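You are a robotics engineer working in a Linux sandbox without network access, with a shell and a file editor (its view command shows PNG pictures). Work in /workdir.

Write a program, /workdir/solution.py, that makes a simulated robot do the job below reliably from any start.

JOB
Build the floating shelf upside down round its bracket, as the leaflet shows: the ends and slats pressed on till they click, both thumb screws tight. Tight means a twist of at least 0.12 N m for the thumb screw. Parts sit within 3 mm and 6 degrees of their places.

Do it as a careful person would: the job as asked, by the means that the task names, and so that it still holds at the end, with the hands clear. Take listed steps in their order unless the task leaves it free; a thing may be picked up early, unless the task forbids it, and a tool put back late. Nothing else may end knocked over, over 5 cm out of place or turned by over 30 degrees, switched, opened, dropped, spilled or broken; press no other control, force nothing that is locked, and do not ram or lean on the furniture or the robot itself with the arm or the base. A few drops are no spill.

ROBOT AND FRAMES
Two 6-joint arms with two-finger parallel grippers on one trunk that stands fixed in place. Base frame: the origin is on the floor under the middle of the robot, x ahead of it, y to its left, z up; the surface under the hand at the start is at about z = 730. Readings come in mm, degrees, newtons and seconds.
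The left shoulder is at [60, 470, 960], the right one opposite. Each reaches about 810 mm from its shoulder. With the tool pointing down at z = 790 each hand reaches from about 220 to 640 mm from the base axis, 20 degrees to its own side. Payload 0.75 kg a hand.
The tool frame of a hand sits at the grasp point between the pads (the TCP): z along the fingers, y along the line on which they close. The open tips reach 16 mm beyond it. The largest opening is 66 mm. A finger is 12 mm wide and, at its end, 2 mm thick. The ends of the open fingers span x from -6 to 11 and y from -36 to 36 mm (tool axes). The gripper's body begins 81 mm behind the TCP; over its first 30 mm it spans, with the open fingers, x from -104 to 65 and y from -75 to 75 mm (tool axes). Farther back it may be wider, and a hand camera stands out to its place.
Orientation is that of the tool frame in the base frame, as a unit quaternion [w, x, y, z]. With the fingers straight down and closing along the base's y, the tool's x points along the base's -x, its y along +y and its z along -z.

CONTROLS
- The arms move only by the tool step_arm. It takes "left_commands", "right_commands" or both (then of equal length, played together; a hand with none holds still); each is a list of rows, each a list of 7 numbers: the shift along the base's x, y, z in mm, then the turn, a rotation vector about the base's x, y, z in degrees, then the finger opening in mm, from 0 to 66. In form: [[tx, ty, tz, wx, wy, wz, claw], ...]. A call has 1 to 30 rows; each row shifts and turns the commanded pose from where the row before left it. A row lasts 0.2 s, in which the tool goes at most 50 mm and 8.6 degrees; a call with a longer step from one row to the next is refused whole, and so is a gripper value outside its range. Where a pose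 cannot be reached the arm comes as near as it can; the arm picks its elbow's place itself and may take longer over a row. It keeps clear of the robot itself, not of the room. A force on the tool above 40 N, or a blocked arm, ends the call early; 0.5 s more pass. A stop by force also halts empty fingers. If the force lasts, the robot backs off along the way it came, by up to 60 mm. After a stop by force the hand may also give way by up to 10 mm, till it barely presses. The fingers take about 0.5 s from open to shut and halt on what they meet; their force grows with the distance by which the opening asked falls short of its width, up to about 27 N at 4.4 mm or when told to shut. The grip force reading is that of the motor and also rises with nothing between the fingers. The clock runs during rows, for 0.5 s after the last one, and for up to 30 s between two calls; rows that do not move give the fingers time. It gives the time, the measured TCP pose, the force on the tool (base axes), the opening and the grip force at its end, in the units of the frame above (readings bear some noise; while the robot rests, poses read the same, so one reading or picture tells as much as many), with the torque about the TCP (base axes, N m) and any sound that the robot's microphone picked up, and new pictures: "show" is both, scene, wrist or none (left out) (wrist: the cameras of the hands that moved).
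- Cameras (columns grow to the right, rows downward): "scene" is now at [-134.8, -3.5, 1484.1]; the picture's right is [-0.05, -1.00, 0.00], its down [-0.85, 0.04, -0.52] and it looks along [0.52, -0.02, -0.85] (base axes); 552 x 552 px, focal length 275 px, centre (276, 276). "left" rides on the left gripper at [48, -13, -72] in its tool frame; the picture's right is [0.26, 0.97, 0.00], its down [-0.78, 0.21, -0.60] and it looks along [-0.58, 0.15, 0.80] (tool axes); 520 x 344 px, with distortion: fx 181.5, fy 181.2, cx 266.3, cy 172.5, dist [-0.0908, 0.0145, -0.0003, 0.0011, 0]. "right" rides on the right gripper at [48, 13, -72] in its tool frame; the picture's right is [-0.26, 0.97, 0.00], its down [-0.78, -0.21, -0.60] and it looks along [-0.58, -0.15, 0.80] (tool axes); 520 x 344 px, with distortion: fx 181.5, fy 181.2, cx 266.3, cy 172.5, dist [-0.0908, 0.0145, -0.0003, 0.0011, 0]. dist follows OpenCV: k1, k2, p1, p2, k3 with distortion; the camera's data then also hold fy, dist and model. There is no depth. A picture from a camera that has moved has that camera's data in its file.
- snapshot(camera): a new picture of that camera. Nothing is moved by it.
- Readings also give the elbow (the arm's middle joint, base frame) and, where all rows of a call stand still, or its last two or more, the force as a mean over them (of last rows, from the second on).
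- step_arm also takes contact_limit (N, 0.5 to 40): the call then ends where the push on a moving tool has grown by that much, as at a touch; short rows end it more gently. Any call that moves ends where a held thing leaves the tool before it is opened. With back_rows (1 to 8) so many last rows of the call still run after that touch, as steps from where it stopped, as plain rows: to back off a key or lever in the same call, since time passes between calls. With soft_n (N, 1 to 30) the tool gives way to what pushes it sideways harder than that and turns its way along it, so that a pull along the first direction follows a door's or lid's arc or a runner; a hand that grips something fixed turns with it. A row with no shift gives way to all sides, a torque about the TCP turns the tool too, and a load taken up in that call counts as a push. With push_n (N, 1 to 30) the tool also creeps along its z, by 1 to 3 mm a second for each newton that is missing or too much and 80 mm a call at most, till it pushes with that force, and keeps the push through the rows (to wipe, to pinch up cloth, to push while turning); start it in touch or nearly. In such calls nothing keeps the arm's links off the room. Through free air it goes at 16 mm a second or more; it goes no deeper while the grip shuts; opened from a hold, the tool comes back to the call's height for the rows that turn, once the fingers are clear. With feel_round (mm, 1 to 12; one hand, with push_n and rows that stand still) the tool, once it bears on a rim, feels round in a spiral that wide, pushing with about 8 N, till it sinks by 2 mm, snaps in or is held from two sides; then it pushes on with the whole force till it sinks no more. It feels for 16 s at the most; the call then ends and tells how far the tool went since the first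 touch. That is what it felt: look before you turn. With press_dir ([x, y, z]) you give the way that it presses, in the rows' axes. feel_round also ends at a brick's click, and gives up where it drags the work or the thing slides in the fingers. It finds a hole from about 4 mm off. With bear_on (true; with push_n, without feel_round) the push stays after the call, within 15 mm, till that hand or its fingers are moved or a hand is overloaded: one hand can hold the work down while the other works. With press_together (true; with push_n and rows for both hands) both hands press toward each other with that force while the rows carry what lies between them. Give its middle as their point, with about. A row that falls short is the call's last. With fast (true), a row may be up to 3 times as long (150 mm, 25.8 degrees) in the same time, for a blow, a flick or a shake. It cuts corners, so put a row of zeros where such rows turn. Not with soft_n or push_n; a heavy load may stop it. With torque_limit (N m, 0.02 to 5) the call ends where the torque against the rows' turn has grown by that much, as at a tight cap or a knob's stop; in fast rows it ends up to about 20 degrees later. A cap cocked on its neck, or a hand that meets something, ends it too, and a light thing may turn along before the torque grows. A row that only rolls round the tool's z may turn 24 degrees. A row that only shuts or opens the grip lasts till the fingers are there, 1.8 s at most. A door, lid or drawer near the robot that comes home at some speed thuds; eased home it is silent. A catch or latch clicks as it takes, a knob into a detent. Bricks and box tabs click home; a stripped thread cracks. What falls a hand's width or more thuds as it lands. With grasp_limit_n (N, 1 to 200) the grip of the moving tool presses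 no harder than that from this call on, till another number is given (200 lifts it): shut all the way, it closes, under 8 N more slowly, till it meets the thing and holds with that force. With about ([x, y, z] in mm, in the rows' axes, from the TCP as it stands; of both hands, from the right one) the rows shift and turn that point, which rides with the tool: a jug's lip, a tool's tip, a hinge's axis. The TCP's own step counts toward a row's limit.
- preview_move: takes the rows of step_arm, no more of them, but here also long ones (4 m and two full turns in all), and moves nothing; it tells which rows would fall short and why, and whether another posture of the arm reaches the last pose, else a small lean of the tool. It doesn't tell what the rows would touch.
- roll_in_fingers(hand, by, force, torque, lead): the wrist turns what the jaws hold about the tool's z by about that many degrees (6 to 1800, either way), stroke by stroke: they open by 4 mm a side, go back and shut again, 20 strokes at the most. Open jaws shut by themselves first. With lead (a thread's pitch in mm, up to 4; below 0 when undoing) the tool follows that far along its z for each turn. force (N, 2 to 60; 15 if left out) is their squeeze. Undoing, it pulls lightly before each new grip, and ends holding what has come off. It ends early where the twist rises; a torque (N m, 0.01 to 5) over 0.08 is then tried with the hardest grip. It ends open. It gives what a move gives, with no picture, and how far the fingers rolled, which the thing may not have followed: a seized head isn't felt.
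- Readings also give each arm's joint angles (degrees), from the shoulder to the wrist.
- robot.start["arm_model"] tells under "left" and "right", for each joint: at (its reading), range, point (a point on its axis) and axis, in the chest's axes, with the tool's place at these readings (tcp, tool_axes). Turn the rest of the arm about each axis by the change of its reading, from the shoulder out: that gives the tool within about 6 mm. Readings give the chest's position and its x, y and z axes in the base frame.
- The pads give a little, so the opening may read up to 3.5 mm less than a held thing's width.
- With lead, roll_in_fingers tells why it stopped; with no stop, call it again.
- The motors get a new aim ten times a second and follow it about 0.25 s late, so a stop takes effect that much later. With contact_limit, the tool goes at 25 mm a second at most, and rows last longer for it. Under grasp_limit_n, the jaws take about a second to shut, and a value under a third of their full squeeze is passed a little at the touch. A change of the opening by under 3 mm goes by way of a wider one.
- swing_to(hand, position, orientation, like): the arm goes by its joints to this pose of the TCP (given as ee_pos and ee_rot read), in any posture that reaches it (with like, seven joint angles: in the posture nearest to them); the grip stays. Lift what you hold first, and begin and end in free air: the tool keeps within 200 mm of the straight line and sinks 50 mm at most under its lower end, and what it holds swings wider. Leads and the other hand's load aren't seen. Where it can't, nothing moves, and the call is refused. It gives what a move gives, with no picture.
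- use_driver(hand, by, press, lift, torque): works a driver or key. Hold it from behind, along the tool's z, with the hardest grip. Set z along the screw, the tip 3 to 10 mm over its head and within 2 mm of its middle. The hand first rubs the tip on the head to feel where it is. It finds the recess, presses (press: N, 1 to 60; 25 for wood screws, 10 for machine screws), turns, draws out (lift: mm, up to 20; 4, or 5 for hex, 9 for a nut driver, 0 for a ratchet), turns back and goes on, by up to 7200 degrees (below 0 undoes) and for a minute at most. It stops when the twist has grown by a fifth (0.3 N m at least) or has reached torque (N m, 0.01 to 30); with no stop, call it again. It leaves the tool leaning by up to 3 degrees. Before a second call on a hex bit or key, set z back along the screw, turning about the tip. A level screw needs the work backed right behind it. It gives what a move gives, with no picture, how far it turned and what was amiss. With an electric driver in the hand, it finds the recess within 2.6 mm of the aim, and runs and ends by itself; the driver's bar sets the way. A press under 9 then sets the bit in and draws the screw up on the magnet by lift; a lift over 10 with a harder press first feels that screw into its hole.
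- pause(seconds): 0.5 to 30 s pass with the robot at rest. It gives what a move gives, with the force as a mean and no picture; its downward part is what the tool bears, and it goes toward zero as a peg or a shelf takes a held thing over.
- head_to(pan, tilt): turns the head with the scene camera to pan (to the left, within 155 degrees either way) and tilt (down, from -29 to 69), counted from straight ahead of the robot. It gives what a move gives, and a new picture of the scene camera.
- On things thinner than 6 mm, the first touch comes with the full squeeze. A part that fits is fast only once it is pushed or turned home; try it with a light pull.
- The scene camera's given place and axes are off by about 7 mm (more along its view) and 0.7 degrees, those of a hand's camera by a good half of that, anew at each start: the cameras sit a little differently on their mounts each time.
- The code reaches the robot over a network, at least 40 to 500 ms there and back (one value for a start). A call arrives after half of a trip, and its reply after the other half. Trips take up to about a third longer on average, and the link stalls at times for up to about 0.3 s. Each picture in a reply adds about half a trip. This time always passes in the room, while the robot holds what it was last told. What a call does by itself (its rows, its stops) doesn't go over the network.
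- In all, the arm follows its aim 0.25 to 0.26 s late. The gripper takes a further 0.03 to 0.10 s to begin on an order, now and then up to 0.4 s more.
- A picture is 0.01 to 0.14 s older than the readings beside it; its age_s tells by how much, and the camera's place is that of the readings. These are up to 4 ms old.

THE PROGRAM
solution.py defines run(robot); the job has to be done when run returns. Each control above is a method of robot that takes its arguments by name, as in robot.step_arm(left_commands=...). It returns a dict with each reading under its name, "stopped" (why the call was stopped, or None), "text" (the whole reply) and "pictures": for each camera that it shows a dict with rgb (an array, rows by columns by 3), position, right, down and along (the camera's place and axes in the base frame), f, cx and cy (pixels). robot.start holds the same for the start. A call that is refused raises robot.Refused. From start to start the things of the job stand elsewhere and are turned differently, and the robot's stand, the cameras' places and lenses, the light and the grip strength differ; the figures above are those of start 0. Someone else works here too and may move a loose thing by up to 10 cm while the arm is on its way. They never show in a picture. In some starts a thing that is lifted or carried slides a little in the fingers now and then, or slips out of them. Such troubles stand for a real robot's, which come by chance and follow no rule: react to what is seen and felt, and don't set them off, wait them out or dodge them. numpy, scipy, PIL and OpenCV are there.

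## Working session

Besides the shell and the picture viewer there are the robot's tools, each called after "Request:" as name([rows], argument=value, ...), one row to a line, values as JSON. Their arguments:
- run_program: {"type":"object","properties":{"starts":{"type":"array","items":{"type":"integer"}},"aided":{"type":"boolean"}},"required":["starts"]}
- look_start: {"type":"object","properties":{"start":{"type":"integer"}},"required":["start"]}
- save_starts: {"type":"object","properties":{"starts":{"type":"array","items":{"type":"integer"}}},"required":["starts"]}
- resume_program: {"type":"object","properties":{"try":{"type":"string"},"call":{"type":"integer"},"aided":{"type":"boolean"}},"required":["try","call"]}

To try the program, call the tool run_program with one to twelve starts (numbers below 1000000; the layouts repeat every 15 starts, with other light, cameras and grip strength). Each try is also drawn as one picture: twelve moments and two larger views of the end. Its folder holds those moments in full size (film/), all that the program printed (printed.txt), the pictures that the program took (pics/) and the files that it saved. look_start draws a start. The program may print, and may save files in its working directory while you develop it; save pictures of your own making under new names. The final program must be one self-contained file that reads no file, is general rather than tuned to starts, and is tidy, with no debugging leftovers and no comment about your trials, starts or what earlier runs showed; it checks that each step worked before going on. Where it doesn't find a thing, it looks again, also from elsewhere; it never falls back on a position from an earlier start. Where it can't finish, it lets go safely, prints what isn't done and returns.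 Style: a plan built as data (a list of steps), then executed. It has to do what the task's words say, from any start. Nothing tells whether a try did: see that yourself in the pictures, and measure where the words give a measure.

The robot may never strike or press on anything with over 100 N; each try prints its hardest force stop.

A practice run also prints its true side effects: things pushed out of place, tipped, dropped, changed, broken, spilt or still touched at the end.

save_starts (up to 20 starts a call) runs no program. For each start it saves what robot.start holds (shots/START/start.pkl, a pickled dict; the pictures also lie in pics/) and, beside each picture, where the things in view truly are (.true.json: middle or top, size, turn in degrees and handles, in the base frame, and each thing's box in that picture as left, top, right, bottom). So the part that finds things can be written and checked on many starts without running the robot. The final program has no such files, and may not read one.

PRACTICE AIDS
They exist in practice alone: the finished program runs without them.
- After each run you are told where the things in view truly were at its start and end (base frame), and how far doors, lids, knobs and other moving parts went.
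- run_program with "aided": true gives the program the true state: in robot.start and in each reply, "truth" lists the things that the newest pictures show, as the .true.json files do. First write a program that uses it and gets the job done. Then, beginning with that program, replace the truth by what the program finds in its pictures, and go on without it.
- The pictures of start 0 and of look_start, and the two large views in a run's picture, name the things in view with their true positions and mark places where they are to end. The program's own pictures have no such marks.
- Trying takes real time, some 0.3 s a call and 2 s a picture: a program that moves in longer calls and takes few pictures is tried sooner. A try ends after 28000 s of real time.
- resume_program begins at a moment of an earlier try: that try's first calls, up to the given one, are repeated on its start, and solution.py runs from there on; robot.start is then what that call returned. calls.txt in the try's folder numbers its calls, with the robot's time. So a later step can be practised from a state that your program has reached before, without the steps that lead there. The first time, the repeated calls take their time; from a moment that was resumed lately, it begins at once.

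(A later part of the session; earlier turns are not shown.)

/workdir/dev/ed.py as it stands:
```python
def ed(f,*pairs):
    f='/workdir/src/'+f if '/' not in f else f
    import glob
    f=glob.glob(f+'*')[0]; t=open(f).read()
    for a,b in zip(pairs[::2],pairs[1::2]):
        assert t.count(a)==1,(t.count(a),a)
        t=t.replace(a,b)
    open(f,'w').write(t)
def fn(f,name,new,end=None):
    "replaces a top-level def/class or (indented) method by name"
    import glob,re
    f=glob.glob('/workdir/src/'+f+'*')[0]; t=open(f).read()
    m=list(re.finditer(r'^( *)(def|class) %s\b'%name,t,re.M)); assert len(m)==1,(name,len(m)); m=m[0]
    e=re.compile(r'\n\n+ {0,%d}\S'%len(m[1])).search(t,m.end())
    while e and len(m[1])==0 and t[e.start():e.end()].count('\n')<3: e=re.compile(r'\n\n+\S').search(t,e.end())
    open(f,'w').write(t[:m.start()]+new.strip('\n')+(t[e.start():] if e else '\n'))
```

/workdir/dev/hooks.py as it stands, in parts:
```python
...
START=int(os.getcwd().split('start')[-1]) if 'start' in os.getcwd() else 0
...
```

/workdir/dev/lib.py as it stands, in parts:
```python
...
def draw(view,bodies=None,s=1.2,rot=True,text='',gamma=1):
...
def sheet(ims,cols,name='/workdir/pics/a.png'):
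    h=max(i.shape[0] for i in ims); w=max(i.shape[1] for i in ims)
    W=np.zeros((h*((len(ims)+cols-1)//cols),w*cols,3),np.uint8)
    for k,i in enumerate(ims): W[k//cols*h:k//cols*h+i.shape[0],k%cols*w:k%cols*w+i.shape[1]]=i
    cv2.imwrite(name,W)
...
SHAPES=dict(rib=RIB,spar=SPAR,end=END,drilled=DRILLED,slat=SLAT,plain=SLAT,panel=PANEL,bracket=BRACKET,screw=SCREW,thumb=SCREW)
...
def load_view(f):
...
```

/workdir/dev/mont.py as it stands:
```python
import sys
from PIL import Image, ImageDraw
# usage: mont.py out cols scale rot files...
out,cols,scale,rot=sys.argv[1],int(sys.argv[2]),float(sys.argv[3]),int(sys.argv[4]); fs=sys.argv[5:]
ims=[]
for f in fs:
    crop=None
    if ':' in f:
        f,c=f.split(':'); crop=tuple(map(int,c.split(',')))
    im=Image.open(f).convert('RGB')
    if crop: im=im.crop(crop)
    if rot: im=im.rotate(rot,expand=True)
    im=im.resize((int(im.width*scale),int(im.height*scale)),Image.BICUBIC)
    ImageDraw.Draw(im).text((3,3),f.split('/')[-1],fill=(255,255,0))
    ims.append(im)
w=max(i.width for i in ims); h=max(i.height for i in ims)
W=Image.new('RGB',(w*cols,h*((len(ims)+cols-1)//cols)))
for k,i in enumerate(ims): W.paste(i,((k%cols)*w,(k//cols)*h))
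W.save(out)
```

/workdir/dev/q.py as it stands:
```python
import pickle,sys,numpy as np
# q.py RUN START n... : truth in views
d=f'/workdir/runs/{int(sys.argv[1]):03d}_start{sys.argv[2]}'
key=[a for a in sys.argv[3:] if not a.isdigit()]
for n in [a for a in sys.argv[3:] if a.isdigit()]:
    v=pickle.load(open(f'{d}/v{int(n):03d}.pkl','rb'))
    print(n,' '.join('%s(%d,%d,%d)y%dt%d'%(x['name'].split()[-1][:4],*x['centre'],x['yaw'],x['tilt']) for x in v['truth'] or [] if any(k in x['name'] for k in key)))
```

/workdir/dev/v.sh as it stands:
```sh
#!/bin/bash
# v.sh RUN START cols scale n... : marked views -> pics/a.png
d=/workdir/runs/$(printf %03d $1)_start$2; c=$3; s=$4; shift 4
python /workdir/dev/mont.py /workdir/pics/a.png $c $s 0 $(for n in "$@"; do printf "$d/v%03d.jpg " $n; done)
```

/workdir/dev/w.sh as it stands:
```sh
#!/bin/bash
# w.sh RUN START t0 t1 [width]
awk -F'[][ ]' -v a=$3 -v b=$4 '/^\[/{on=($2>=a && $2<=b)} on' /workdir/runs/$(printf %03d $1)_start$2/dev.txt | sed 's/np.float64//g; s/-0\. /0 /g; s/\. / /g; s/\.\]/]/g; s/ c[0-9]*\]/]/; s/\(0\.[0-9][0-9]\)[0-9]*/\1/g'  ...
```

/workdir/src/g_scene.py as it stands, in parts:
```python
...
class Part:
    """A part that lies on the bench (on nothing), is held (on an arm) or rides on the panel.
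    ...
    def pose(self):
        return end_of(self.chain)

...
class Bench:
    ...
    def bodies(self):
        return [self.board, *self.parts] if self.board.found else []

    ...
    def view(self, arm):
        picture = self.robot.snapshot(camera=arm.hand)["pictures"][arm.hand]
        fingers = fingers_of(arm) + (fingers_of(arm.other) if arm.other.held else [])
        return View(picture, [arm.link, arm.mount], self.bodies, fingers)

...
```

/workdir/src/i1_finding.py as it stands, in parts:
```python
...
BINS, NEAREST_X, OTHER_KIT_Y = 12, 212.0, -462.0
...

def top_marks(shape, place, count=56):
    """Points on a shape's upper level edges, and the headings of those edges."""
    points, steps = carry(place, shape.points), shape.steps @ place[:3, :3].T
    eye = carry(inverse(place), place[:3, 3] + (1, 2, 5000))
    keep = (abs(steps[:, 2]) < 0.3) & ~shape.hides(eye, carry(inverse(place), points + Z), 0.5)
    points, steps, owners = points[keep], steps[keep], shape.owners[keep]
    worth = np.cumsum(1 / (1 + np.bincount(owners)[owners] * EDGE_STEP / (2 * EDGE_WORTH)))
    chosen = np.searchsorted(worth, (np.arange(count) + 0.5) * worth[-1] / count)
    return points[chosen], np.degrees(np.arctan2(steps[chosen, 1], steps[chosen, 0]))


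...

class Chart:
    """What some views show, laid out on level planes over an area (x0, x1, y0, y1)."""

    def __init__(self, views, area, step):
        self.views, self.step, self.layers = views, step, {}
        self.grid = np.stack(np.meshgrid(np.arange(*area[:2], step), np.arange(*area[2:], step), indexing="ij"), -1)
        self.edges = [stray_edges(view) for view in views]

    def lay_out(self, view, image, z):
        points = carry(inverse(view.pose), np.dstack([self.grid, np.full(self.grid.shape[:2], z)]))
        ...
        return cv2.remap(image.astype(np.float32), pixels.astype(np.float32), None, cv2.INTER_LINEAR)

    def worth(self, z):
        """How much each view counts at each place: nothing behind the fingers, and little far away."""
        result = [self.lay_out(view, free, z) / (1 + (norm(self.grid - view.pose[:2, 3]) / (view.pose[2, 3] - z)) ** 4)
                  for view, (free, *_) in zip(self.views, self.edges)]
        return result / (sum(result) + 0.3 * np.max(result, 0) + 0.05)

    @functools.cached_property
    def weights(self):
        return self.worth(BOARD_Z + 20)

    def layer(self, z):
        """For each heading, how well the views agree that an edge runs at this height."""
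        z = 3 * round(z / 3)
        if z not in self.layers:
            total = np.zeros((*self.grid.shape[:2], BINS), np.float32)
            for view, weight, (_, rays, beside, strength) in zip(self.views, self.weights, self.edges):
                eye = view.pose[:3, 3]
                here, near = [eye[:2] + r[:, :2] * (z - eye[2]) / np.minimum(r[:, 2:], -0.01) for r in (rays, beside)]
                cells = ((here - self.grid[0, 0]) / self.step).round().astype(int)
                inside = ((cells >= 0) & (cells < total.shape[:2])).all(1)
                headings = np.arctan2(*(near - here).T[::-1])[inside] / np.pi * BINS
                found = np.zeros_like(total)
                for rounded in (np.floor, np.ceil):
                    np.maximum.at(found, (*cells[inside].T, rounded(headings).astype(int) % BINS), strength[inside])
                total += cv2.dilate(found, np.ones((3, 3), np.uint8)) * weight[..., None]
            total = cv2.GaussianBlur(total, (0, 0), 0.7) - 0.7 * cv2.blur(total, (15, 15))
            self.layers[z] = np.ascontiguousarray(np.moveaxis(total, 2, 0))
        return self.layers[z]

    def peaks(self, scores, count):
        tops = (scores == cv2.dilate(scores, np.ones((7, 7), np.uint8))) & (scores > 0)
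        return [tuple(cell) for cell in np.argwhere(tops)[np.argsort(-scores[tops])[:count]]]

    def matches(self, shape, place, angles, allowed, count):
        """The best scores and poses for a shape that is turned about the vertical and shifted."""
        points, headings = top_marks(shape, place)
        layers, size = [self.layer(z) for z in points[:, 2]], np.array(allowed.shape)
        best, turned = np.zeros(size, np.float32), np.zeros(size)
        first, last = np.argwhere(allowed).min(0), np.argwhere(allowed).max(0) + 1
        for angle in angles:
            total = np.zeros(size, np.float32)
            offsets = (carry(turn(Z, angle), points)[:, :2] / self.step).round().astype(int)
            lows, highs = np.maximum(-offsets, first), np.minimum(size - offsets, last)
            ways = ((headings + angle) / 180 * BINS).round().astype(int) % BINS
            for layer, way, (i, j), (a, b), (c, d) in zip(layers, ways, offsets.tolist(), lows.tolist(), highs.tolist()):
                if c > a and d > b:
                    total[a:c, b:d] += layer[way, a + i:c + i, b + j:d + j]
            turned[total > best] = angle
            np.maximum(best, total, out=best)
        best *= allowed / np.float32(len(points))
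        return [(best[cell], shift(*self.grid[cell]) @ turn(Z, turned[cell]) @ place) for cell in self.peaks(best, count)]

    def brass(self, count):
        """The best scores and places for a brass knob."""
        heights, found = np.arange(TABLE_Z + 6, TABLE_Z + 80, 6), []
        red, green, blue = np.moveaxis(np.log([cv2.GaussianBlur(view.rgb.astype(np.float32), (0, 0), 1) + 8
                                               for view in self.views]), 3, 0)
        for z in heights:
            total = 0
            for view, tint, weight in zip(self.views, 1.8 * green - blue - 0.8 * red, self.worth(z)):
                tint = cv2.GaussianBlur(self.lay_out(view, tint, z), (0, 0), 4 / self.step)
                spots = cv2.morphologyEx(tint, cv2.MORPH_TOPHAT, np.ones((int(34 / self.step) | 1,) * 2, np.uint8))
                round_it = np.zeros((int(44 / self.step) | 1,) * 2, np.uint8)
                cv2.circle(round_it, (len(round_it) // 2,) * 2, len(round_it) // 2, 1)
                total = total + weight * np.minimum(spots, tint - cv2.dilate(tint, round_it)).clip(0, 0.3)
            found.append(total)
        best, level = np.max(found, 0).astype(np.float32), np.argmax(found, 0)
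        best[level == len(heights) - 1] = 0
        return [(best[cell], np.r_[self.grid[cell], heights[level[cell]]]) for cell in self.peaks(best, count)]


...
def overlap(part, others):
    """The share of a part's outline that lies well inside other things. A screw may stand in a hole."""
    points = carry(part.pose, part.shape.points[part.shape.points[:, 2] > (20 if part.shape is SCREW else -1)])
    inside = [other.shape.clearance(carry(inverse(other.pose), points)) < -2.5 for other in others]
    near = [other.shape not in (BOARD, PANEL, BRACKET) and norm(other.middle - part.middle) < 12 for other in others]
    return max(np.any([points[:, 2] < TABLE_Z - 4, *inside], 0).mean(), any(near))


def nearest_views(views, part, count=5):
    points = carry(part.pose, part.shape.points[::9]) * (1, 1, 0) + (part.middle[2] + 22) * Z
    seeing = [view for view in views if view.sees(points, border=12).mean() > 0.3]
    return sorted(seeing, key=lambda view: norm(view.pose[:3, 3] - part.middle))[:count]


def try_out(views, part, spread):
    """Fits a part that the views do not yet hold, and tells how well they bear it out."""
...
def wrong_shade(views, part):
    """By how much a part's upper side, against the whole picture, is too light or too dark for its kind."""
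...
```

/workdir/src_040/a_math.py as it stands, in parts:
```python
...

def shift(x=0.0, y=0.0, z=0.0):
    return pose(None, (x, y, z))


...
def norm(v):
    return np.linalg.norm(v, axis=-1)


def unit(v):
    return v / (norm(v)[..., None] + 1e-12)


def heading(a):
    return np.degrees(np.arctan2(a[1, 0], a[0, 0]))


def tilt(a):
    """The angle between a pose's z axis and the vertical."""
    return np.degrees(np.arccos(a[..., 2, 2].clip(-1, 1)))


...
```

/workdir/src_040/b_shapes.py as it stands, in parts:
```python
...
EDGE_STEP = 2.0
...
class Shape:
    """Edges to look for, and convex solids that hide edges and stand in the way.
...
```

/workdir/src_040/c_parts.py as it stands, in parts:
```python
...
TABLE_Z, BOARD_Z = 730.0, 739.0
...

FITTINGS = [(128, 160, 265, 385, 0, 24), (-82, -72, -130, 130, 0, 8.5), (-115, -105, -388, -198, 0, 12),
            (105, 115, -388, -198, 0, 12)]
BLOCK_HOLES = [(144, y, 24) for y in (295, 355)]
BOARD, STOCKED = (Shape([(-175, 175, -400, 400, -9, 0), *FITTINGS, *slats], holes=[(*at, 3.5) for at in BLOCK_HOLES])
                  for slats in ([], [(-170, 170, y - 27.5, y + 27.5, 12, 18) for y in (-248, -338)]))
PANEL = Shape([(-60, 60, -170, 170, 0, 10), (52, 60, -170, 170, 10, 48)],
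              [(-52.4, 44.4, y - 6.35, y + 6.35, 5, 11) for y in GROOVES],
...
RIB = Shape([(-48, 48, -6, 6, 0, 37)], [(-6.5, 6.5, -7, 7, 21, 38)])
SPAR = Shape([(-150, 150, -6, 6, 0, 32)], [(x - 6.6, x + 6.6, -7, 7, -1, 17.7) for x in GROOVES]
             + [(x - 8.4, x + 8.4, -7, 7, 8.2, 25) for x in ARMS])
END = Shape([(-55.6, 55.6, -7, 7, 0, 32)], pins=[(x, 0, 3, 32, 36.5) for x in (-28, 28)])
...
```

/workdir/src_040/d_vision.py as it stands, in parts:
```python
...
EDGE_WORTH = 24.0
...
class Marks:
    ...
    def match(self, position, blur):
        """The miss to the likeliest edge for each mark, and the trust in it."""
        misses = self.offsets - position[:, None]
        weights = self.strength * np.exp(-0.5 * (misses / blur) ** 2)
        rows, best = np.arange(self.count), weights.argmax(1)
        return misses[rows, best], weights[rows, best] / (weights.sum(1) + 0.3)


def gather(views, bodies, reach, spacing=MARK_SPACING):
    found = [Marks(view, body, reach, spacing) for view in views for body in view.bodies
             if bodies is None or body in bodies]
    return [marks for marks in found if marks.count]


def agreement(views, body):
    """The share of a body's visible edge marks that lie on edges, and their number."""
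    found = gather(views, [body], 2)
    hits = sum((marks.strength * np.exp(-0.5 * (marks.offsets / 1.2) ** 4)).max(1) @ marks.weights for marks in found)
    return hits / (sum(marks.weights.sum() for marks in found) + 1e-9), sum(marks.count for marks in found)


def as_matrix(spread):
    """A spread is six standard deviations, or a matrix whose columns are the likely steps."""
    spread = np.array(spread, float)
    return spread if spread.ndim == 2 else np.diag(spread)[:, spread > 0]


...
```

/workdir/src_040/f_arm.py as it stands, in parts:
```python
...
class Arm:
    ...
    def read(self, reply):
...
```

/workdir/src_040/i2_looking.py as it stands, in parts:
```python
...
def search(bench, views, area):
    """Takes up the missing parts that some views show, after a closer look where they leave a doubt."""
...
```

View /workdir/pics/a.png

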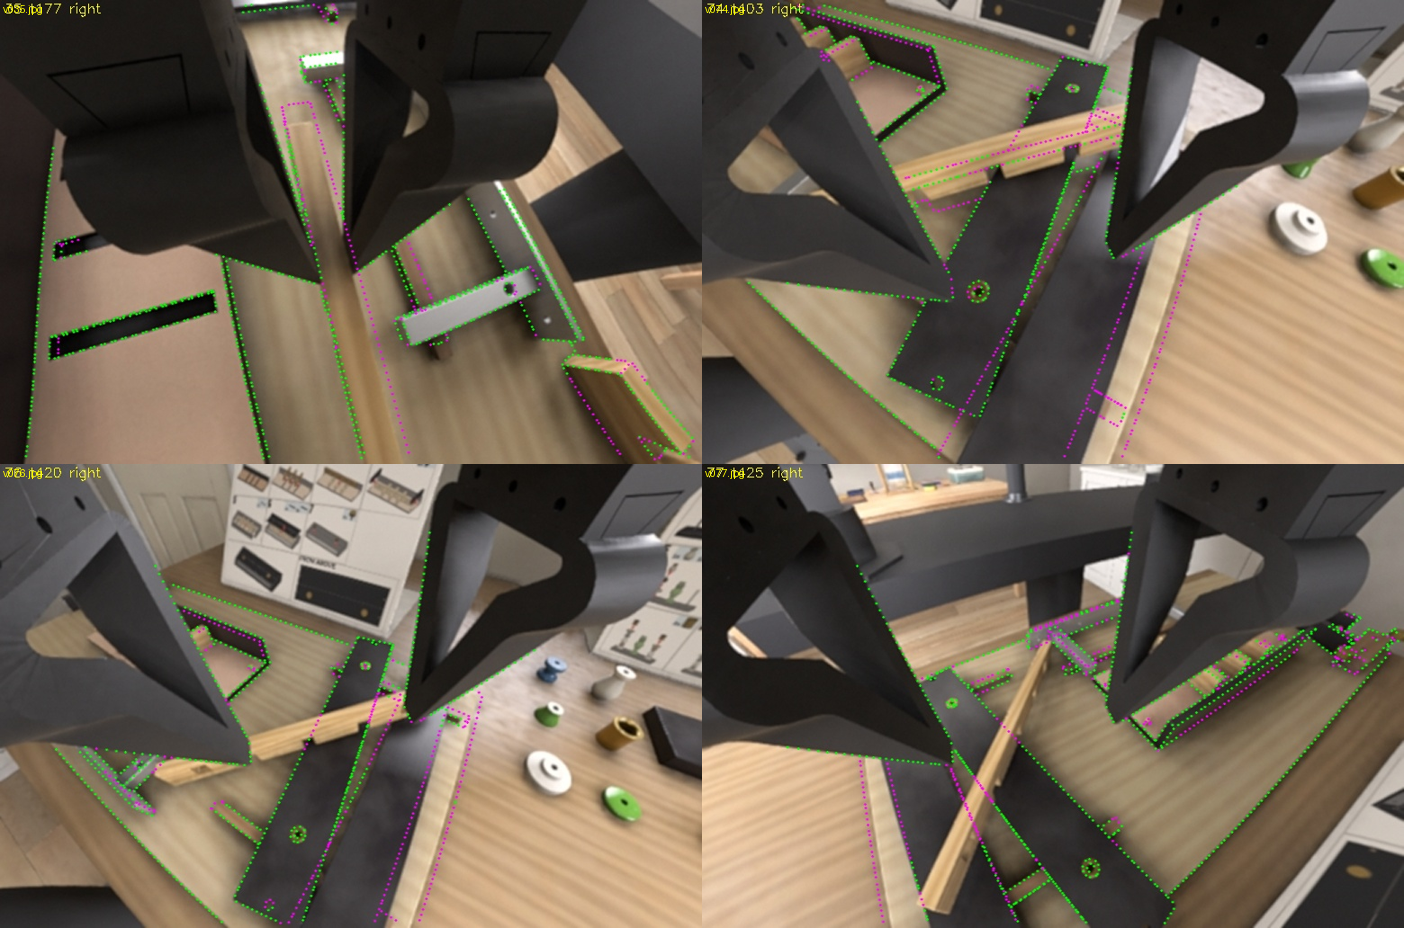

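```bash
cd /workdir; cp -r src src_041; sed -n 60,120p dev/lib.py; python - <<'E'
import cv2; print(cv2.__version__)
E
for s in 36 39 41 32; do echo == $s; grep -E "left the tool|STEP find|found|look" runs/041_start$s/dev.txt | grep -A6 ">>.*left the tool" | cut -c1-100; done
```

```text
    im=np.full((h,w,3),255,np.uint8); X_=np.concatenate([s[0] for s in series]); Y_=np.concatenate([s[1] for s in series])
    x0,x1=xr or (X_.min(),X_.max()+1e-9); y0,y1=yr or (Y_.min(),Y_.max()+1e-9)
    f=lambda x,y:(int(40+(x-x0)/(x1-x0)*(w-50)),int(h-20-(y-y0)/(y1-y0)*(h-40)))
    for v in np.linspace(y0,y1,5): cv2.line(im,f(x0,v),f(x1,v),(220,220,220)); cv2.putText(im,'%.2f'%v,(0,f(x0,v)[1]+3),0,.35,(0,0,0))
    for v in np.linspace(x0,x1,5): cv2.putText(im,'%.1f'%v,(f(v,y0)[0]-15,h-5),0,.35,(0,0,0))
    for k,s in enumerate(series):
        c=[(255,0,0),(0,0,255),(0,160,0),(200,0,200),(0,160,200),(100,100,100),(200,160,0),(0,0,0)][k%8]; P=[f(x,y) for x,y in zip(*s)]
        for a,b in zip(P,P[1:]):
            if lines: cv2.line(im,a,b,c,1,cv2.LINE_AA)
        for a in P: cv2.circle(im,a,2,c,-1)
    cv2.putText(im,title,(45,12),0,.45,(0,0,0)); return im
SHAPES=dict(rib=RIB,spar=SPAR,end=END,drilled=DRILLED,slat=SLAT,plain=SLAT,panel=PANEL,bracket=BRACKET,screw=SCREW,thumb=SCREW)
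def say(*a): V and print('   ',*[np.round(x,2) if not isinstance(x,str) else x for x in a])
V='-v' in sys.argv
NOTE=say
def load_view(f):
    d=pickle.load(open(f,'rb')); tool=Link(d['tool']); parts=[]
    class A: link=tool
    for n,P,on in d['parts']:
        p=Part(n,SHAPES[n.split()[0]],P); parts.append(p)
        if on=='arm': p.put(P,A)
    fingers=[Body(FINGER,[tool,Link(finger_pose(s,d['width']))],1.0) for s in (-1,1)]
    v=View(dict(rgb=d['rgb'],f=d['focal'][0],fy=d['focal'][1],cx=d['centre'][0]+.5,cy=d['centre'][1]+.5,dist=d['dist']),[tool,Link(d['mount'])],[Part('board',STOCKED if d.get('stocked') else BOARD,d['board'])]+parts,fingers)
    v.tool=tool; v.parts=parts; v.held=next((p for p in parts if p.on),None); v.fingers=fingers; v.d=d
    return v
def zoom(v,box,s=4,bodies=None,text=''):
    im=draw(v,bodies,s=s,rot=False)[box[1]*s:box[3]*s,box[0]*s:box[2]*s]; im=np.ascontiguousarray(im[::-1,::-1]); cv2.putText(im,str(text),(4,14),0,.5,(0,255,255),1); return im

def bare_bench(board,panel):
    b=Bench.__new__(Bench); b.random=np.random.default_rng(0); b.kit=[Part(n,s) for n,s,c in KIT for _ in range(c)]; b.board=Part('board',BOARD); b.panel=b.kit[0]; b.board.put(board); b.panel.put(panel); b.searches=0; return b
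4.12.0
== 36
[980 c506]  >> step_arm stopped in row 15 (right hand): the held thing left the tool; the commanded 
[980 c506] TROUBLE press the plain slat on the right arm was stopped: stopped in row 15 (right hand)
[989 c511] STEP find the parts
[994 c514]  look 157 r 0.1s [0. -0.3 -0.1 0. -0.2 0.2] P0.57/246 B0.51/357 
[999 c516]  look 158 r 0.2s [0.4 0.2 -1.2 0. 0.2 0.1] P0.24/210 B0.39/232 
[1003 c518]  look 159 r 0.2s [-0.1 0.2 -0.3 0.1 0. -0.] P0.42/232 B0.36/436 
[1007 c520]  look 160 r 0.2s [0.3 0. -0.2 0.1 0.1 -0.2] P0.35/260 B0.37/281 
== 39
[674 c431]  >> step_arm stopped in row 30 (right hand): the held thing left the tool; the commanded 
[674 c431] TROUBLE press the drilled slat on the right arm was stopped: stopped in row 30 (right han
[682 c436] STEP find the parts
[687 c439]  look 129 r 0.2s [0.3 -0. -0.3 -0.1 -0. -0.1] P0.65/223 B0.62/327 
[691 c441]  look 130 r 0.2s [-0.2 0.1 -0.5 0.1 -0.1 0.1] P0.53/138 B0.63/399 
[695 c443]  look 131 r 0.2s [0.6 -0.4 -0.2 0.2 0. -0.2] P0.44/137 B0.60/293 
[699 c445]  look 132 r 0.2s [0.8 -0.1 0.4 -0. -0.1 0.1] P0.49/108 B0.63/462 
== 41
[932 c518]  >> step_arm heard: snap | stopped in row 5 (right hand): the held thing left the tool; t
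[932 c518] TROUBLE press the drilled slat on the right arm was stopped: stopped in row 5 (right hand
[946 c526] STEP find the parts
[951 c529]  look 159 r 0.2s [0.2 -0.1 -0.6 -0. -0. 0.1] P0.04/121 B0.52/363 
[956 c531]  look 160 r 0.2s [-0.3 -0.1 0.4 0.2 0.1 -0.2] P0.07/176 B0.50/357 
[961 c533]  look 161 r 0.2s [-0. 0.5 -1. -0.2 0.1 0.1] P0.06/109 B0.71/269 
[965 c535]  look 162 r 0.1s [0.5 0.6 0.8 -0.3 -0.1 0.2] P0.10/146 B0.58/306 
== 32
[721 c357]  >> step_arm stopped in row 9 (right hand): the held thing left the tool; the commanded p
[721 c357] TROUBLE press the left end on the right arm was stopped: stopped in row 9 (right hand): t
[735 c365] STEP find the parts
[739 c367]  look 107 l 0.2s [-0.4 -0.4 0.3 -0. 0. 0.1] P0.75/322 B0.51/236 
[744 c369]  look 108 l 0.1s [-0.5 0.1 -0.3 0. -0. -0.] P0.65/178 B0.63/433 
[749 c371]  look 109 l 0.2s [0.2 0.1 -0.4 0.1 0.1 0.] P0.77/212 B0.52/280 
[749 c371] found bracket 0.79 [359.07 9.32 754.5] 0.00
--
[776 c385]  >> step_arm stopped in row 11 (left hand): the held thing left the tool; the commanded p
[776 c385] TROUBLE press the left end on the left arm was stopped: stopped in row 11 (left hand): th
[790 c393] STEP find the parts
[795 c396]  look 114 l 0.2s [0.3 -0.6 -0.3 0.1 -0. 0.] P0.84/126 B0.64/172 
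[799 c398]  look 115 l 0.1s [0.2 -0.3 -0.9 0.2 0. 0.1] P0.74/73 B0.60/150 
[807 c400]  look 116 l 0.2s [0.6 1. 0.3 -0.1 -0. -0.] P0.81/119 B0.41/327 
[807 c400] found end 0.82 [535.21 354.89 757.25] 0.00
--
[830 c412]  >> step_arm stopped in row 9 (left hand): the held thing left the tool; the commanded po
[830 c412] TROUBLE press the left end on the left arm was stopped: stopped in row 9 (left hand): the
[845 c420] STEP find the parts
[851 c423]  look 120 l 0.2s [1.2 0.8 0. -0.1 0. 0.1] P0.80/105 B0.54/305 
[855 c425]  look 121 l 0.1s [-0.1 -0.1 0.1 0. -0.1 -0.1] P0.84/125 B0.54/134 
[861 c427]  look 122 l 0.2s [0.2 -1.4 -0.7 -0. 0.2 0.2] P0.74/207 B0.71/241 
[861 c427] found end 0.96 [535.61 351.85 757.25] 0.00
```

```bash
cd /workdir; dev/w.sh 41 41 894 952 200; python dev/q.py 41 41 155 158 159 panel slat; dev/v.sh 41 41 2 0.9 157 158 159 160
```

```text
[894]  look 150 r 0.5s [-0.1 0 -0.4 0 0.1 0] P0.64/55 B0.56/90 panel:0.64/55[0 -0.1 0 0 0 0] E[-4 6.7 0] t0.0/0
[894]  look 151 r 0.3s [-0.2 0.2 -0.3 0 0.1 0] P0.62/57 B0.59/87 panel:0.62/57[0.2 -3.7 0 0 0 -0.2] E[-3.9 6.7 0] t0.0/0
[894] STEP press the drilled slat on
[894] LEG drilled slat 1.15 right Stop [4 0 18 0 180 0] [413.15 -56.82 781] -92.67
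[899]  look 152 r 0.2s [0 -0.6 -0.3 0.1 0.1 -0.2] P0.87/43 B0.56/291 drilled slat:0.68/123[-0.8 -0.1 0 0 0 0.1] E[-4.8 6.6 0] t0.0/0
[904]  look 153 r 0.1s [-0.4 -0.3 0.4 0 0.2 -0.2] P0.59/85 B0.58/205 drilled slat:0.78/145[0.6 -0.3 0 0 0 0] E[-4.1 6.3 0] t0.0/0
[906]  look 154 r 0.1s [0.1 -0.1 0 0 0.2 0] P0.50/58 B0.55/150 drilled slat:0.85/158[0.3 -0.1 0 0 0 0] E[-3.8 6.3 0] t0.0/0
[912] at drilled slat [-0.45 -0.45 0.56 0.03 -0.03 0.08]
[916]  look 155 r 0.2s [-0.2 -0.5 0.3 0 0 -0.2] P0.66/61 B0.55/102 drilled slat:0.85/145[0 -0.1 0.2 -0.2 -0.2 -0.1] E[-3.9 5.6 -0.1] t0.7/1
[920]  look 156 r 0.3s [0.1 0 -1.1 -0.3 -0.1 0.1] P0.84/61 B0.56/283 panel:0.84/61[0.1 1.3 0 0 0 0.1] E[-4.1 6.2 0] t0.0/0 drilled slat:0.62/145[-2 0 -1.7 -0.2 0.1 -0.1] E[-5.2 8.6 1.4] t3.4/3
[922]  look 157 r 0.2s [0.2 -0.5 0.1 0 0 -0.1] P0.85/57 B0.54/367 drilled slat:0.65/145[0 0 -0.1 0.1 0 -0.1] E[-4.6 9.5 2] t3.8/4
[924]  look 158 r 0.2s [0.2 -0.3 0 0 0 -0] P0.82/56 B0.56/371 drilled slat:0.69/145[0 0 -0.1 0 0 -0] E[-5.3 9.5 1] t3.9/4
[926] hover [0 -0.5 8] [0.29 -3.13 8.02]
[928]  bear (0, 0) 2.50 [1.1 -1.2 5.4 3.4 0.2 0.1] d(417,-65,788)y-92t3
[930]  bear [0.85 -0.85] 3 [1.4 -1 4 3.6 0.1 0] d(417,-65,786)y-92t2
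[932]  >> step_arm heard: snap | stopped in row 5 (right hand): the held thing left the tool; the commanded pose is now the measured one
[932] TROUBLE press the drilled slat on the right arm was stopped: stopped in row 5 (right hand): the held thing left the tool; the commanded pose is now the measured one 
[946] STEP find the parts
[951]  look 159 r 0.2s [0.2 -0.1 -0.6 0 0 0.1] P0.04/121 B0.52/363 
155 slat(473,-66,784)y-92t0 slat(426,-347,815)y0t1 pane(449,-65,763)y-92t0
158 slat(473,-66,784)y-92t0 slat(416,-67,799)y-92t4 pane(449,-65,763)y-92t0
159 slat(495,-65,784)y-92t0 slat(439,-63,784)y-92t0 pane(471,-64,763)y-92t0
```

View /workdir/pics/a.png

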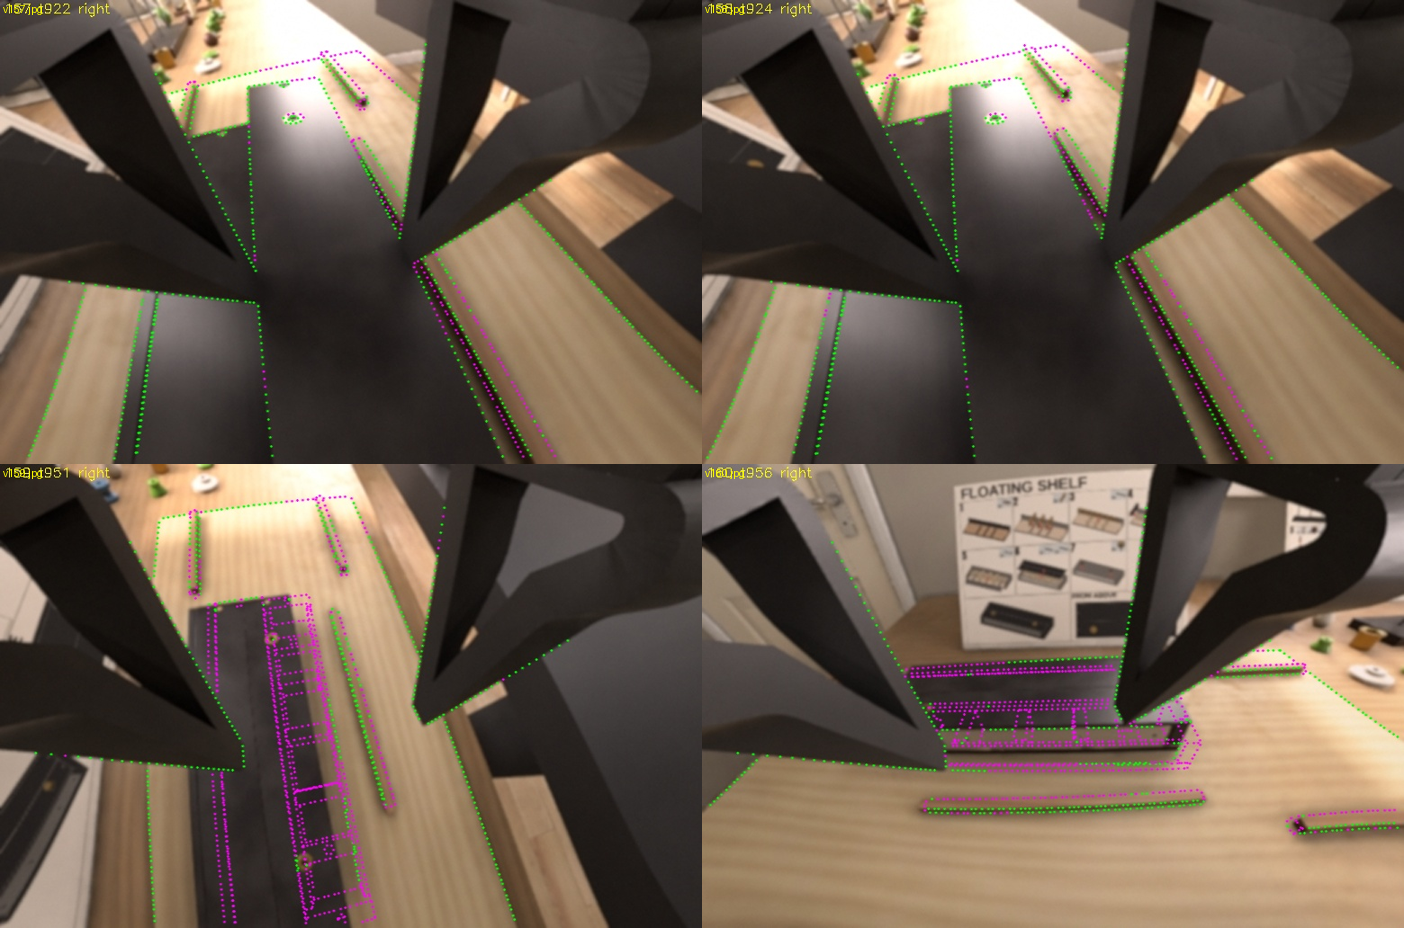

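```bash
cd /workdir; for d in runs/04[01]_start*; do echo -n "$(basename $d): "; grep -o "heard:[^|]*" $d/dev.txt | tr '\n' ';'; echo; done; python - <<'E'
import glob,re,numpy as np
# slides of held parts between looks
for d in sorted(glob.glob('/workdir/runs/04[01]_start*')):
    held=None; out=[]
    for l in open(d+'/dev.txt'):
        m=re.search(r'\] at (\D+) \[',l)
        if m: held=m[1]; t0=int(l[1:].split()[0])
        if 'FINAL' in l or 'TROUBLE' in l or 'STEP' in l: held=None
        if held and ' look ' in l:
            m=re.search(held+r':([\d.]+)/\d+\[([^\]]*)\]',l)
            if m:
                v=np.array(m[2].split(),float)
                if np.linalg.norm(v[:3])>2.5 or np.linalg.norm(v[3:])>4: out.append(f'{held}@{l[1:].split()[0]} {m[1]} {v.round().astype(int).tolist()}')
    print(d[-7:],out)
E
```

```text
040_start18: heard: snap;heard: snap;heard: snap;heard: snap;
040_start19: heard: snap;heard: snap;heard: snap;heard: snap;
040_start20: 
040_start22: heard: snap;heard: snap;heard: snap;heard: snap;
040_start23: heard: snap;heard: snap;heard: snap;heard: snap;
040_start29: 
041_start32: heard: snap;heard: snap;heard: snap;heard: snap;
041_start35: heard: snap;heard: snap;heard: snap;heard: snap;
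041_start36: heard: snap;heard: snap;
041_start37: heard: snap;heard: snap;heard: snap;heard: snap;
041_start38: heard: snap;heard: snap;heard: snap;heard: snap;
041_start39: heard: snap;heard: snap;heard: snap;
041_start40: heard: snap;heard: snap;heard: snap;heard: snap;
041_start41: heard: snap;heard: snap;heard: snap;heard: snap ;
041_start42: heard: snap;heard: snap;heard: snap;heard: snap;
041_start43: heard: snap;heard: snap;heard: snap;heard: snap;
041_start44: heard: snap;heard: snap;heard: snap;heard: snap;
041_start46: heard: snap;heard: snap;
start18 ['rib@168 0.78 [0, 0, -7, 0, -5, 0]', 'rib@283 0.41 [-2, 0, 0, 0, 0, 0]', 'rib@285 0.33 [-2, 0, 1, 0, 4, 1]', 'rib@288 0.46 [-3, 0, -7, 0, 5, 0]', 'spar@374 0.76 [-2, 0, -4, 0, 4, 0]', 'end@523 0.81 [2, 0, -4, 0, -7, 0]', 'plain slat@625 0.80 [1, 1, -3, 1, -4, -1]', 'drilled slat@727 0.82 [-2, 0, 2, 0, 0, 0]', 'thumb screw@788 0.29 [1, 1, 3, 0, -1, 0]', 'thumb screw@913 0.99 [1, -1, -3, -1, 0, 0]', 'thumb screw@929 0.80 [-2, 1, 1, 2, 4, 0]']
start19 []
start20 []
start22 ['rib@513 0.66 [2, 0, -2, 0, -3, 0]', 'end@732 0.79 [1, 0, -2, 1, -4, 0]', 'end@824 0.78 [-1, -1, -2, -1, 4, 0]', 'drilled slat@1029 0.91 [2, 0, 2, 0, -1, 0]', 'thumb screw@1094 0.66 [2, -3, -2, -4, -2, 0]', 'thumb screw@1103 0.83 [-1, 1, -2, 1, 1, 0]', 'thumb screw@1123 0.81 [0, 0, 3, 0, 0, 0]']
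start23 ['thumb screw@179 0.81 [0, 0, 2, 2, -4, 0]', 'rib@423 0.66 [2, 0, -2, 0, -3, 0]', 'end@682 0.79 [2, 0, 1, 0, -1, 0]', 'plain slat@956 0.63 [0, 0, 2, 0, 0, 0]', 'thumb screw@1124 0.79 [1, 0, 1, 0, -4, 0]']
start29 []
start32 ['rib@304 0.60 [2, 0, -4, 0, -4, 0]', 'rib@308 0.62 [4, 0, -5, 0, -10, 0]', 'rib@362 0.66 [1, 0, -2, 0, 2, 0]', 'rib@422 0.80 [-3, 0, -4, 0, 8, 0]', 'end@660 0.44 [2, 0, -2, 0, -4, -1]', 'end@670 0.45 [2, 0, -4, 0, -6, 0]', 'end@673 0.68 [-1, 0, -4, 0, -2, 1]', 'end@675 0.78 [-3, 0, -1, 0, 5, 0]', 'thumb screw@1447 0.71 [1, 1, 1, 4, -4, 0]']
start35 ['rib@179 0.64 [0, 0, -3, 0, -3, 0]', 'rib@190 0.79 [3, -1, 0, 0, 0, 0]', 'rib@291 0.77 [0, -5, 0, -6, 0, 0]', 'rib@301 0.74 [0, 1, -2, 1, 1, 0]', 'rib@303 0.72 [-1, 0, 4, 0, 2, 0]', 'rib@326 0.54 [1, 0, -6, 1, -5, 0]', 'rib@328 0.65 [1, 0, -1, 0, -5, 0]', 'rib@361 0.60 [-1, 0, -4, 0, 4, 0]', 'thumb screw@1104 0.90 [0, -1, -1, 3, -3, 0]']
start36 ['rib@344 0.70 [2, 1, 0, 0, 0, -1]', 'rib@482 0.22 [-2, 0, 3, 0, 4, 0]', 'rib@498 0.50 [1, 0, -6, -1, -6, 0]']
start37 ['rib@744 0.67 [3, 0, -2, 0, -5, 0]', 'end@977 0.30 [1, 0, -5, 0, 2, 0]', 'thumb screw@1239 0.67 [3, -2, 0, -4, -6, 0]']
start38 ['thumb screw@314 0.89 [0, 1, 0, 6, 2, 0]', 'thumb screw@346 0.80 [0, 0, -5, 0, 1, 0]', 'bracket@1433 0.88 [-1, 2, -4, 1, 2, 0]', 'thumb screw@1715 0.84 [2, 3, 3, 1, -1, 0]']
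start39 ['spar@393 0.70 [-2, 0, -5, 0, 3, 0]']
start40 ['thumb screw@988 0.80 [1, 2, -2, -2, -3, 0]', 'thumb screw@1319 0.85 [2, -2, 1, -4, -2, 0]', 'thumb screw@1344 0.67 [0, 2, 1, 4, 1, 0]']
start41 ['rib@333 0.68 [-2, 0, -3, 0, 1, 0]', 'drilled slat@920 0.62 [-2, 0, -2, 0, 0, 0]']
start42 ['plain slat@739 0.74 [0, -1, 3, 0, 0, 0]', 'thumb screw@905 0.47 [1, -1, 1, -3, -3, 0]']
start43 ['spar@191 0.54 [-1, -1, -4, 0, 1, 0]', 'bracket@1614 0.71 [0, -1, -4, -2, 1, 0]', 'panel@1778 0.65 [2, -2, 0, 0, 0, 2]', 'thumb screw@1991 0.76 [1, 0, -1, 2, -5, 0]', 'thumb screw@2267 0.71 [-1, 1, -1, 2, 5, 0]']
start44 ['rib@338 0.68 [0, -4, 3, -1, 0, 0]']
start46 []
```

```bash
cd /workdir; export OMP_NUM_THREADS=1 OPENBLAS_NUM_THREADS=1; python - <<'E'
exec(open('/workdir/dev/ed.py').read())
# ---- parts: the block is a body of its own
ed('c_','''FITTINGS = [(128, 160, 265, 385, 0, 24), (-82, -72, -130, 130, 0, 8.5), (-115, -105, -388, -198, 0, 12),
            (105, 115, -388, -198, 0, 12)]
BLOCK_HOLES = [(144, y, 24) for y in (295, 355)]
BOARD, STOCKED = (Shape([(-175, 175, -400, 400, -9, 0), *FITTINGS, *slats], holes=[(*at, 3.5) for at in BLOCK_HOLES])
                  for slats in ([], [(-170, 170, y - 27.5, y + 27.5, 12, 18) for y in (-248, -338)]))
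''','''RAILS = [(-82, -72, -130, 130, 0, 8.5), (-115, -105, -388, -198, 0, 12), (105, 115, -388, -198, 0, 12)]
BOARD, STOCKED = (Shape([(-175, 175, -400, 400, -9, 0), *RAILS, *slats])
                  for slats in ([], [(-170, 170, y - 27.5, y + 27.5, 12, 18) for y in (-248, -338)]))
BLOCK_PLACE, BLOCK_HOLES = shift(144, 325), [(0, y, 24) for y in (-30, 30)]
BLOCK = Shape([(-16, 16, -60, 60, 0, 24)], holes=[(*at, 3.5) for at in BLOCK_HOLES])
''')
ed('d_','''def agreement(views, body):
    """The share of a body's visible edge marks that lie on edges, and their number."""
    found = gather(views, [body], 2)''','''def agreement(views, *bodies):
    """The share of some bodies' visible edge marks that lie on edges, and their number."""
    found = gather(views, bodies, 2)''')
ed('i1','''class Chart:
''','''def edge_cells(here, near, strength, size):
    """A grid that holds, for each heading, the edges that run from some places toward places near them."""
    cells, found = here.round().astype(int), np.zeros((*size, BINS), np.float32)
    inside = ((cells >= 0) & (cells < size)).all(1)
    headings = np.arctan2(*(near - here).T[::-1])[inside] / np.pi * BINS
    for rounded in (np.floor, np.ceil):
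        np.maximum.at(found, (*cells[inside].T, rounded(headings).astype(int) % BINS), strength[inside])
    return cv2.dilate(found, np.ones((3, 3), np.uint8))


def against_clutter(cells):
    """How far the edges of a grid stand out from those round them, with the heading as the first axis."""
    return np.ascontiguousarray(np.moveaxis(cv2.GaussianBlur(cells, (0, 0), 0.7) - 0.7 * cv2.blur(cells, (15, 15)), 2, 0))


class Traces:
    """The stray edges of a view, on a picture without distortion."""

    SIZE, LENS = np.array([700, 460]), np.array([[180, 0, 350], [0, 180, 230], [0, 0, 1.0]])

    def __init__(self, view, rays, beside, strength):
        self.eye, self.lens = view.pose[:3, 3], self.LENS @ view.pose[:3, :3].T
        here, near = ((r @ self.lens.T)[:, :2] / (r @ self.lens[2])[:, None] for r in (rays, beside))
        self.field = against_clutter(edge_cells(here, near, strength, self.SIZE))
        self.field[:, [0, -1]] = self.field[:, :, [0, -1]] = 0
        canvas = np.zeros(self.SIZE[::-1], np.uint8)
        canvas[tuple(here[strength > 0.15].round().clip(0, self.SIZE - 1).astype(int).T[::-1])] = 1
        ends = cv2.HoughLinesP(canvas, 1, np.radians(0.5), 15, minLineLength=20, maxLineGap=5)
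        ends = np.zeros((0, 2, 2)) if ends is None else ends.reshape(-1, 2, 2)
        self.segments = np.dstack([ends, np.ones((len(ends), 2))]) @ np.linalg.inv(self.lens).T

    def score(self, points, steps):
        """How strongly an edge runs along each step, at each point."""
        (x, y, z), (dx, dy, dz) = (np.moveaxis(np.float32(a) @ np.float32(self.lens.T), -1, 0)
                                   for a in (points - np.float32(self.eye), steps))
        x, y = x / np.maximum(z, 1), y / np.maximum(z, 1)
        ways = (np.arctan2(dy - y * dz, dx - x * dz) * (BINS / np.pi) + (BINS + 0.5)).astype(np.int32) % BINS
        return self.field[ways, *((a + 0.5).clip(0, size - 1).astype(np.int32) for a, size in zip((x, y), self.SIZE))]


class Chart:
''',
'''                cells = ((here - self.grid[0, 0]) / self.step).round().astype(int)
                inside = ((cells >= 0) & (cells < total.shape[:2])).all(1)
                headings = np.arctan2(*(near - here).T[::-1])[inside] / np.pi * BINS
                found = np.zeros_like(total)
                for rounded in (np.floor, np.ceil):
                    np.maximum.at(found, (*cells[inside].T, rounded(headings).astype(int) % BINS), strength[inside])
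                total += cv2.dilate(found, np.ones((3, 3), np.uint8)) * weight[..., None]
            total = cv2.GaussianBlur(total, (0, 0), 0.7) - 0.7 * cv2.blur(total, (15, 15))
            self.layers[z] = np.ascontiguousarray(np.moveaxis(total, 2, 0))
''','''                here, near = (here - self.grid[0, 0]) / self.step, (near - self.grid[0, 0]) / self.step
                total += edge_cells(here, near, strength, total.shape[:2]) * weight[..., None]
            self.layers[z] = against_clutter(total)
''',
'''    def brass(self, count):
''','''    @functools.cached_property
    def traces(self):
        return [Traces(view, *edges[1:]) for view, edges in zip(self.views, self.edges)]

    def traces_near(self, point):
        return sorted(self.traces, key=lambda traces: norm(traces.eye - point))[:4]

    @functools.cached_property
    def lines(self):
        """The ends of the straight stray edges on which the views agree best, at any slope."""
        heights, shares, found = np.arange(TABLE_Z + 3, TABLE_Z + 110, 3), np.linspace(0, 1, 12)[:, None], []
        for own in self.traces:
            for rays in own.segments[(own.segments[..., 2] < -0.2 * norm(own.segments)).all(1)]:
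                first, last = (own.eye + ray * ((heights - own.eye[2]) / ray[2])[:, None] for ray in rays)
                spans, middle = (last - first[:, None]).reshape(-1, 1, 3), (first[8] + last[8]) / 2
                if (middle[:2] > self.grid[0, 0]).all() and (middle[:2] < self.grid[-1, -1]).all():
                    points = np.repeat(first, len(last), 0)[:, None] + spans * shares
                    scores = sum(other.score(points, spans).mean(1) for other in self.traces_near(middle) if other is not own)
                    scores *= abs(unit(spans[:, 0])[:, 2]) < 0.8
                    best = scores.argmax()
                    found.append((scores[best] * min(norm(spans[best, 0]), 90) ** 0.5, points[best, [0, -1]]))
        lines = []
        for _, ends in sorted(found, key=lambda line: -line[0]):
            if len(lines) < 16 and all(norm(np.cross(ends - a, unit(b - a))).max() > 4 for a, b in lines):
                lines.append(ends)
        return lines

    def rate(self, shape, places):
        """How well the stray edges bear out a shape in each of a stack of poses."""
        worth = np.cumsum(1 / (1 + np.bincount(shape.owners)[shape.owners] * EDGE_STEP / (2 * EDGE_WORTH)))
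        chosen, axes = np.searchsorted(worth, (np.arange(64) + 0.5) * worth[-1] / 64), np.float32(places).transpose(0, 2, 1)
        points = np.float32(shape.points[chosen]) @ axes[:, :3, :3] + axes[:, None, 3, :3]
        steps, near = np.float32(shape.steps[chosen]) @ axes[:, :3, :3], self.traces_near(points[0].mean(0))
        return sum(traces.score(points, steps).mean(1) for traces in near) / len(near) * (points[..., 2].min(1) > TABLE_Z - 4)

    def tumbled(self, shape, count):
        """The best scores and poses, at any tilt, for a shape that has a long edge along one of the lines."""
        random, found, axis = np.random.default_rng(0), [], np.eye(3)[np.argmax(shape.high - shape.low)]
        spots = shape.points[(norm(shape.edges[:, 1] - shape.edges[:, 0])[shape.owners] > 30) & (abs(shape.steps @ axis) > 1)]
        jolts = np.r_[np.full(3, 1.2), np.where(axis, 3, 200 / np.ptp(shape.corners @ axis))]
        for first, last in self.lines:
            senses = Rotation.concatenate([Rotation.align_vectors(way, axis)[0] for way in (last - first, first - last)])
            turns = senses[np.arange(10000) % 2] * Rotation.from_rotvec(np.outer(random.uniform(0, 2 * np.pi, 10000), axis))
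            places = poses(turns, (first + last) / 2 - turns.apply(random.choice(spots, len(turns))))
            for size in (1.5, 1.5, 1, 1, 0.5):
                places = places[np.argsort(-self.rate(shape, places) * upright_enough(shape, places))[:30]]
                steps = random.normal(size=(900, 6)) * jolts * size
                places = np.r_[places, np.repeat(places, 30, 0) @ poses(Rotation.from_rotvec(steps[:, 3:], True), steps[:, :3])]
            found.append((self.rate(shape, places[:1])[0], places[0]))
        return sorted(found, key=lambda match: -match[0])[:count]

    def brass(self, count):
''',
'''def top_marks(''','''def upright_enough(shape, places):
    """The flat and wide parts are not taken to lie on their backs."""
    return tilt(places) < (181 if shape in (RIB, SPAR, END) else 105)


def top_marks(''')
ed('a_','''def shift(x''','''def poses(rotations, places):
    """A stack of poses."""
    result = np.tile(np.eye(4), (len(places), 1, 1))
    result[:, :3, :3], result[:, :3, 3] = rotations.as_matrix(), places
    return result


def shift(x''')
E
cat > dev/tum.py <<'E'
exec(open('/workdir/dev/lib.py').read())
# tum.py RUN START name first last : the tumbled finder on some views
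run,s,name,a,b=sys.argv[1:6]; d=f'runs/{int(run):03d}_start{s}'
views=[load_view(f'{d}/v{n:03d}.pkl') for n in range(int(a),int(b)+1)]; last=views[-1]
shape=SHAPES[name]; T=[x for v in views for x in v.d['truth'] if name in x['name']]
for v in views: v.bodies=[x for x in v.bodies if not ('-f' in sys.argv and getattr(x,'name','').startswith(name))]
bx,by=last.d['board'][:2,3]; t=time.process_time(); chart=Chart(views,(bx-250,bx+260,by-440,by+470),2.5)
print('truth',{(tuple(x['centre']),x['yaw'],x['tilt']) for x in T},[len(t_.segments) for t_ in chart.traces])
L=chart.lines; print('lines %.1fs'%(time.process_time()-t))
if V: print(*[l.round().astype(int).tolist() for l in L],sep='\n')
M=chart.tumbled(shape,6); print('poses %.1fs'%(time.process_time()-t)); R=[]
for m,P in M:
    p=Part(name,shape,P); vs=nearest_views(views,p); sc=try_out(vs,p,(1.5,1.5,1.5,2)); m2=chart.rate(shape,p.pose[None])[0]; R.append((sc+m2,p))
    print('%.2f %.2f fit %.2f shade %.2f ov %.2f'%(m,m2,sc,wrong_shade(vs,p),overlap(p,[x for x in last.bodies if hasattr(x,'name')])),p.middle.round(),round(heading(p.pose)),round(float(tilt(p.pose))))
p=max(R,key=lambda r:r[0])[1]
for v in views: v.bodies.append(p)
sheet([draw(v,[p],1.0) for v in views[:6]],3)
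E
python dev/tum.py 41 36 plain 157 159 -v; python dev/tum.py 41 39 drilled 129 131; python dev/tum.py 41 43 spar 75 77
```

```text
truth {((525.0, -159.0, 789.0), -73.0, 4)} [93, 119, 101]
lines 1.4s
[[563, -156, 793], [589, -249, 796]]
[[693, -236, 763], [678, -300, 763]]
[[693, -315, 733], [713, -181, 742]]
[[678, -144, 766], [676, -262, 751]]
[[703, -321, 745], [704, -282, 754]]
[[706, -273, 733], [697, -313, 733]]
[[411, -90, 772], [409, -194, 778]]
[[704, -320, 745], [711, -247, 754]]
[[692, -254, 760], [712, -145, 763]]
[[658, -257, 778], [653, -178, 796]]
[[640, -262, 790], [643, -178, 796]]
[[715, -325, 772], [668, -295, 826]]
[[280, -85, 739], [279, -232, 739]]
[[648, -248, 787], [650, -176, 793]]
[[693, -334, 733], [753, -47, 736]]
[[582, -53, 835], [579, -118, 829]]
poses 3.5s
0.23 0.20 fit 0.67 shade 0.00 ov 0.00 [ 533. -152.  789.] 106 5
0.19 0.17 fit 0.44 shade 0.03 ov 0.00 [ 731. -172.  760.] 78 100
0.19 0.19 fit 0.47 shade 0.00 ov 0.00 [ 732. -173.  760.] 77 99
0.16 0.16 fit 0.50 shade 0.00 ov 0.00 [ 724. -171.  767.] 79 99
0.14 0.12 fit 0.34 shade 0.00 ov 0.00 [ 723. -142.  789.] 77 71
0.14 0.13 fit 0.43 shade 0.00 ov 0.00 [ 736. -157.  792.] -96 50
truth {((433.0, -139.0, 788.0), 152.0, 7)} [177, 158, 207]
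lines 1.1s
poses 3.4s
0.36 0.35 fit 0.81 shade 0.00 ov 0.00 [ 431. -140.  789.] -28 8
0.35 0.35 fit 0.81 shade 0.00 ov 0.00 [ 431. -140.  789.] -28 8
0.22 0.35 fit 0.81 shade 0.00 ov 0.00 [ 431. -140.  789.] -28 9
0.18 0.17 fit 0.36 shade 0.00 ov 0.01 [ 452. -133.  805.] 149 53
0.17 0.16 fit 0.40 shade 0.00 ov 0.00 [634.  69. 749.] -88 36
0.17 0.15 fit 0.28 shade 0.00 ov 0.00 [636.  70. 747.] -87 39
truth {((464.0, -344.0, 772.0), 135.0, 7)} [199, 175, 183]
lines 1.0s
poses 3.3s
0.25 0.23 fit 0.58 shade 0.00 ov 0.00 [ 453. -344.  775.] -45 163
0.25 0.21 fit 0.52 shade 0.00 ov 0.02 [ 424. -316.  769.] 135 163
0.20 0.16 fit 0.46 shade 0.00 ov 0.00 [ 689. -105.  749.] 89 50
0.20 0.19 fit 0.45 shade 0.00 ov 0.00 [ 673. -128.  761.] 88 52
0.20 0.19 fit 0.37 shade 0.00 ov 0.00 [ 689. -101.  751.] 88 55
0.19 0.19 fit 0.42 shade 0.00 ov 0.00 [ 683. -117.  754.] 86 52
```

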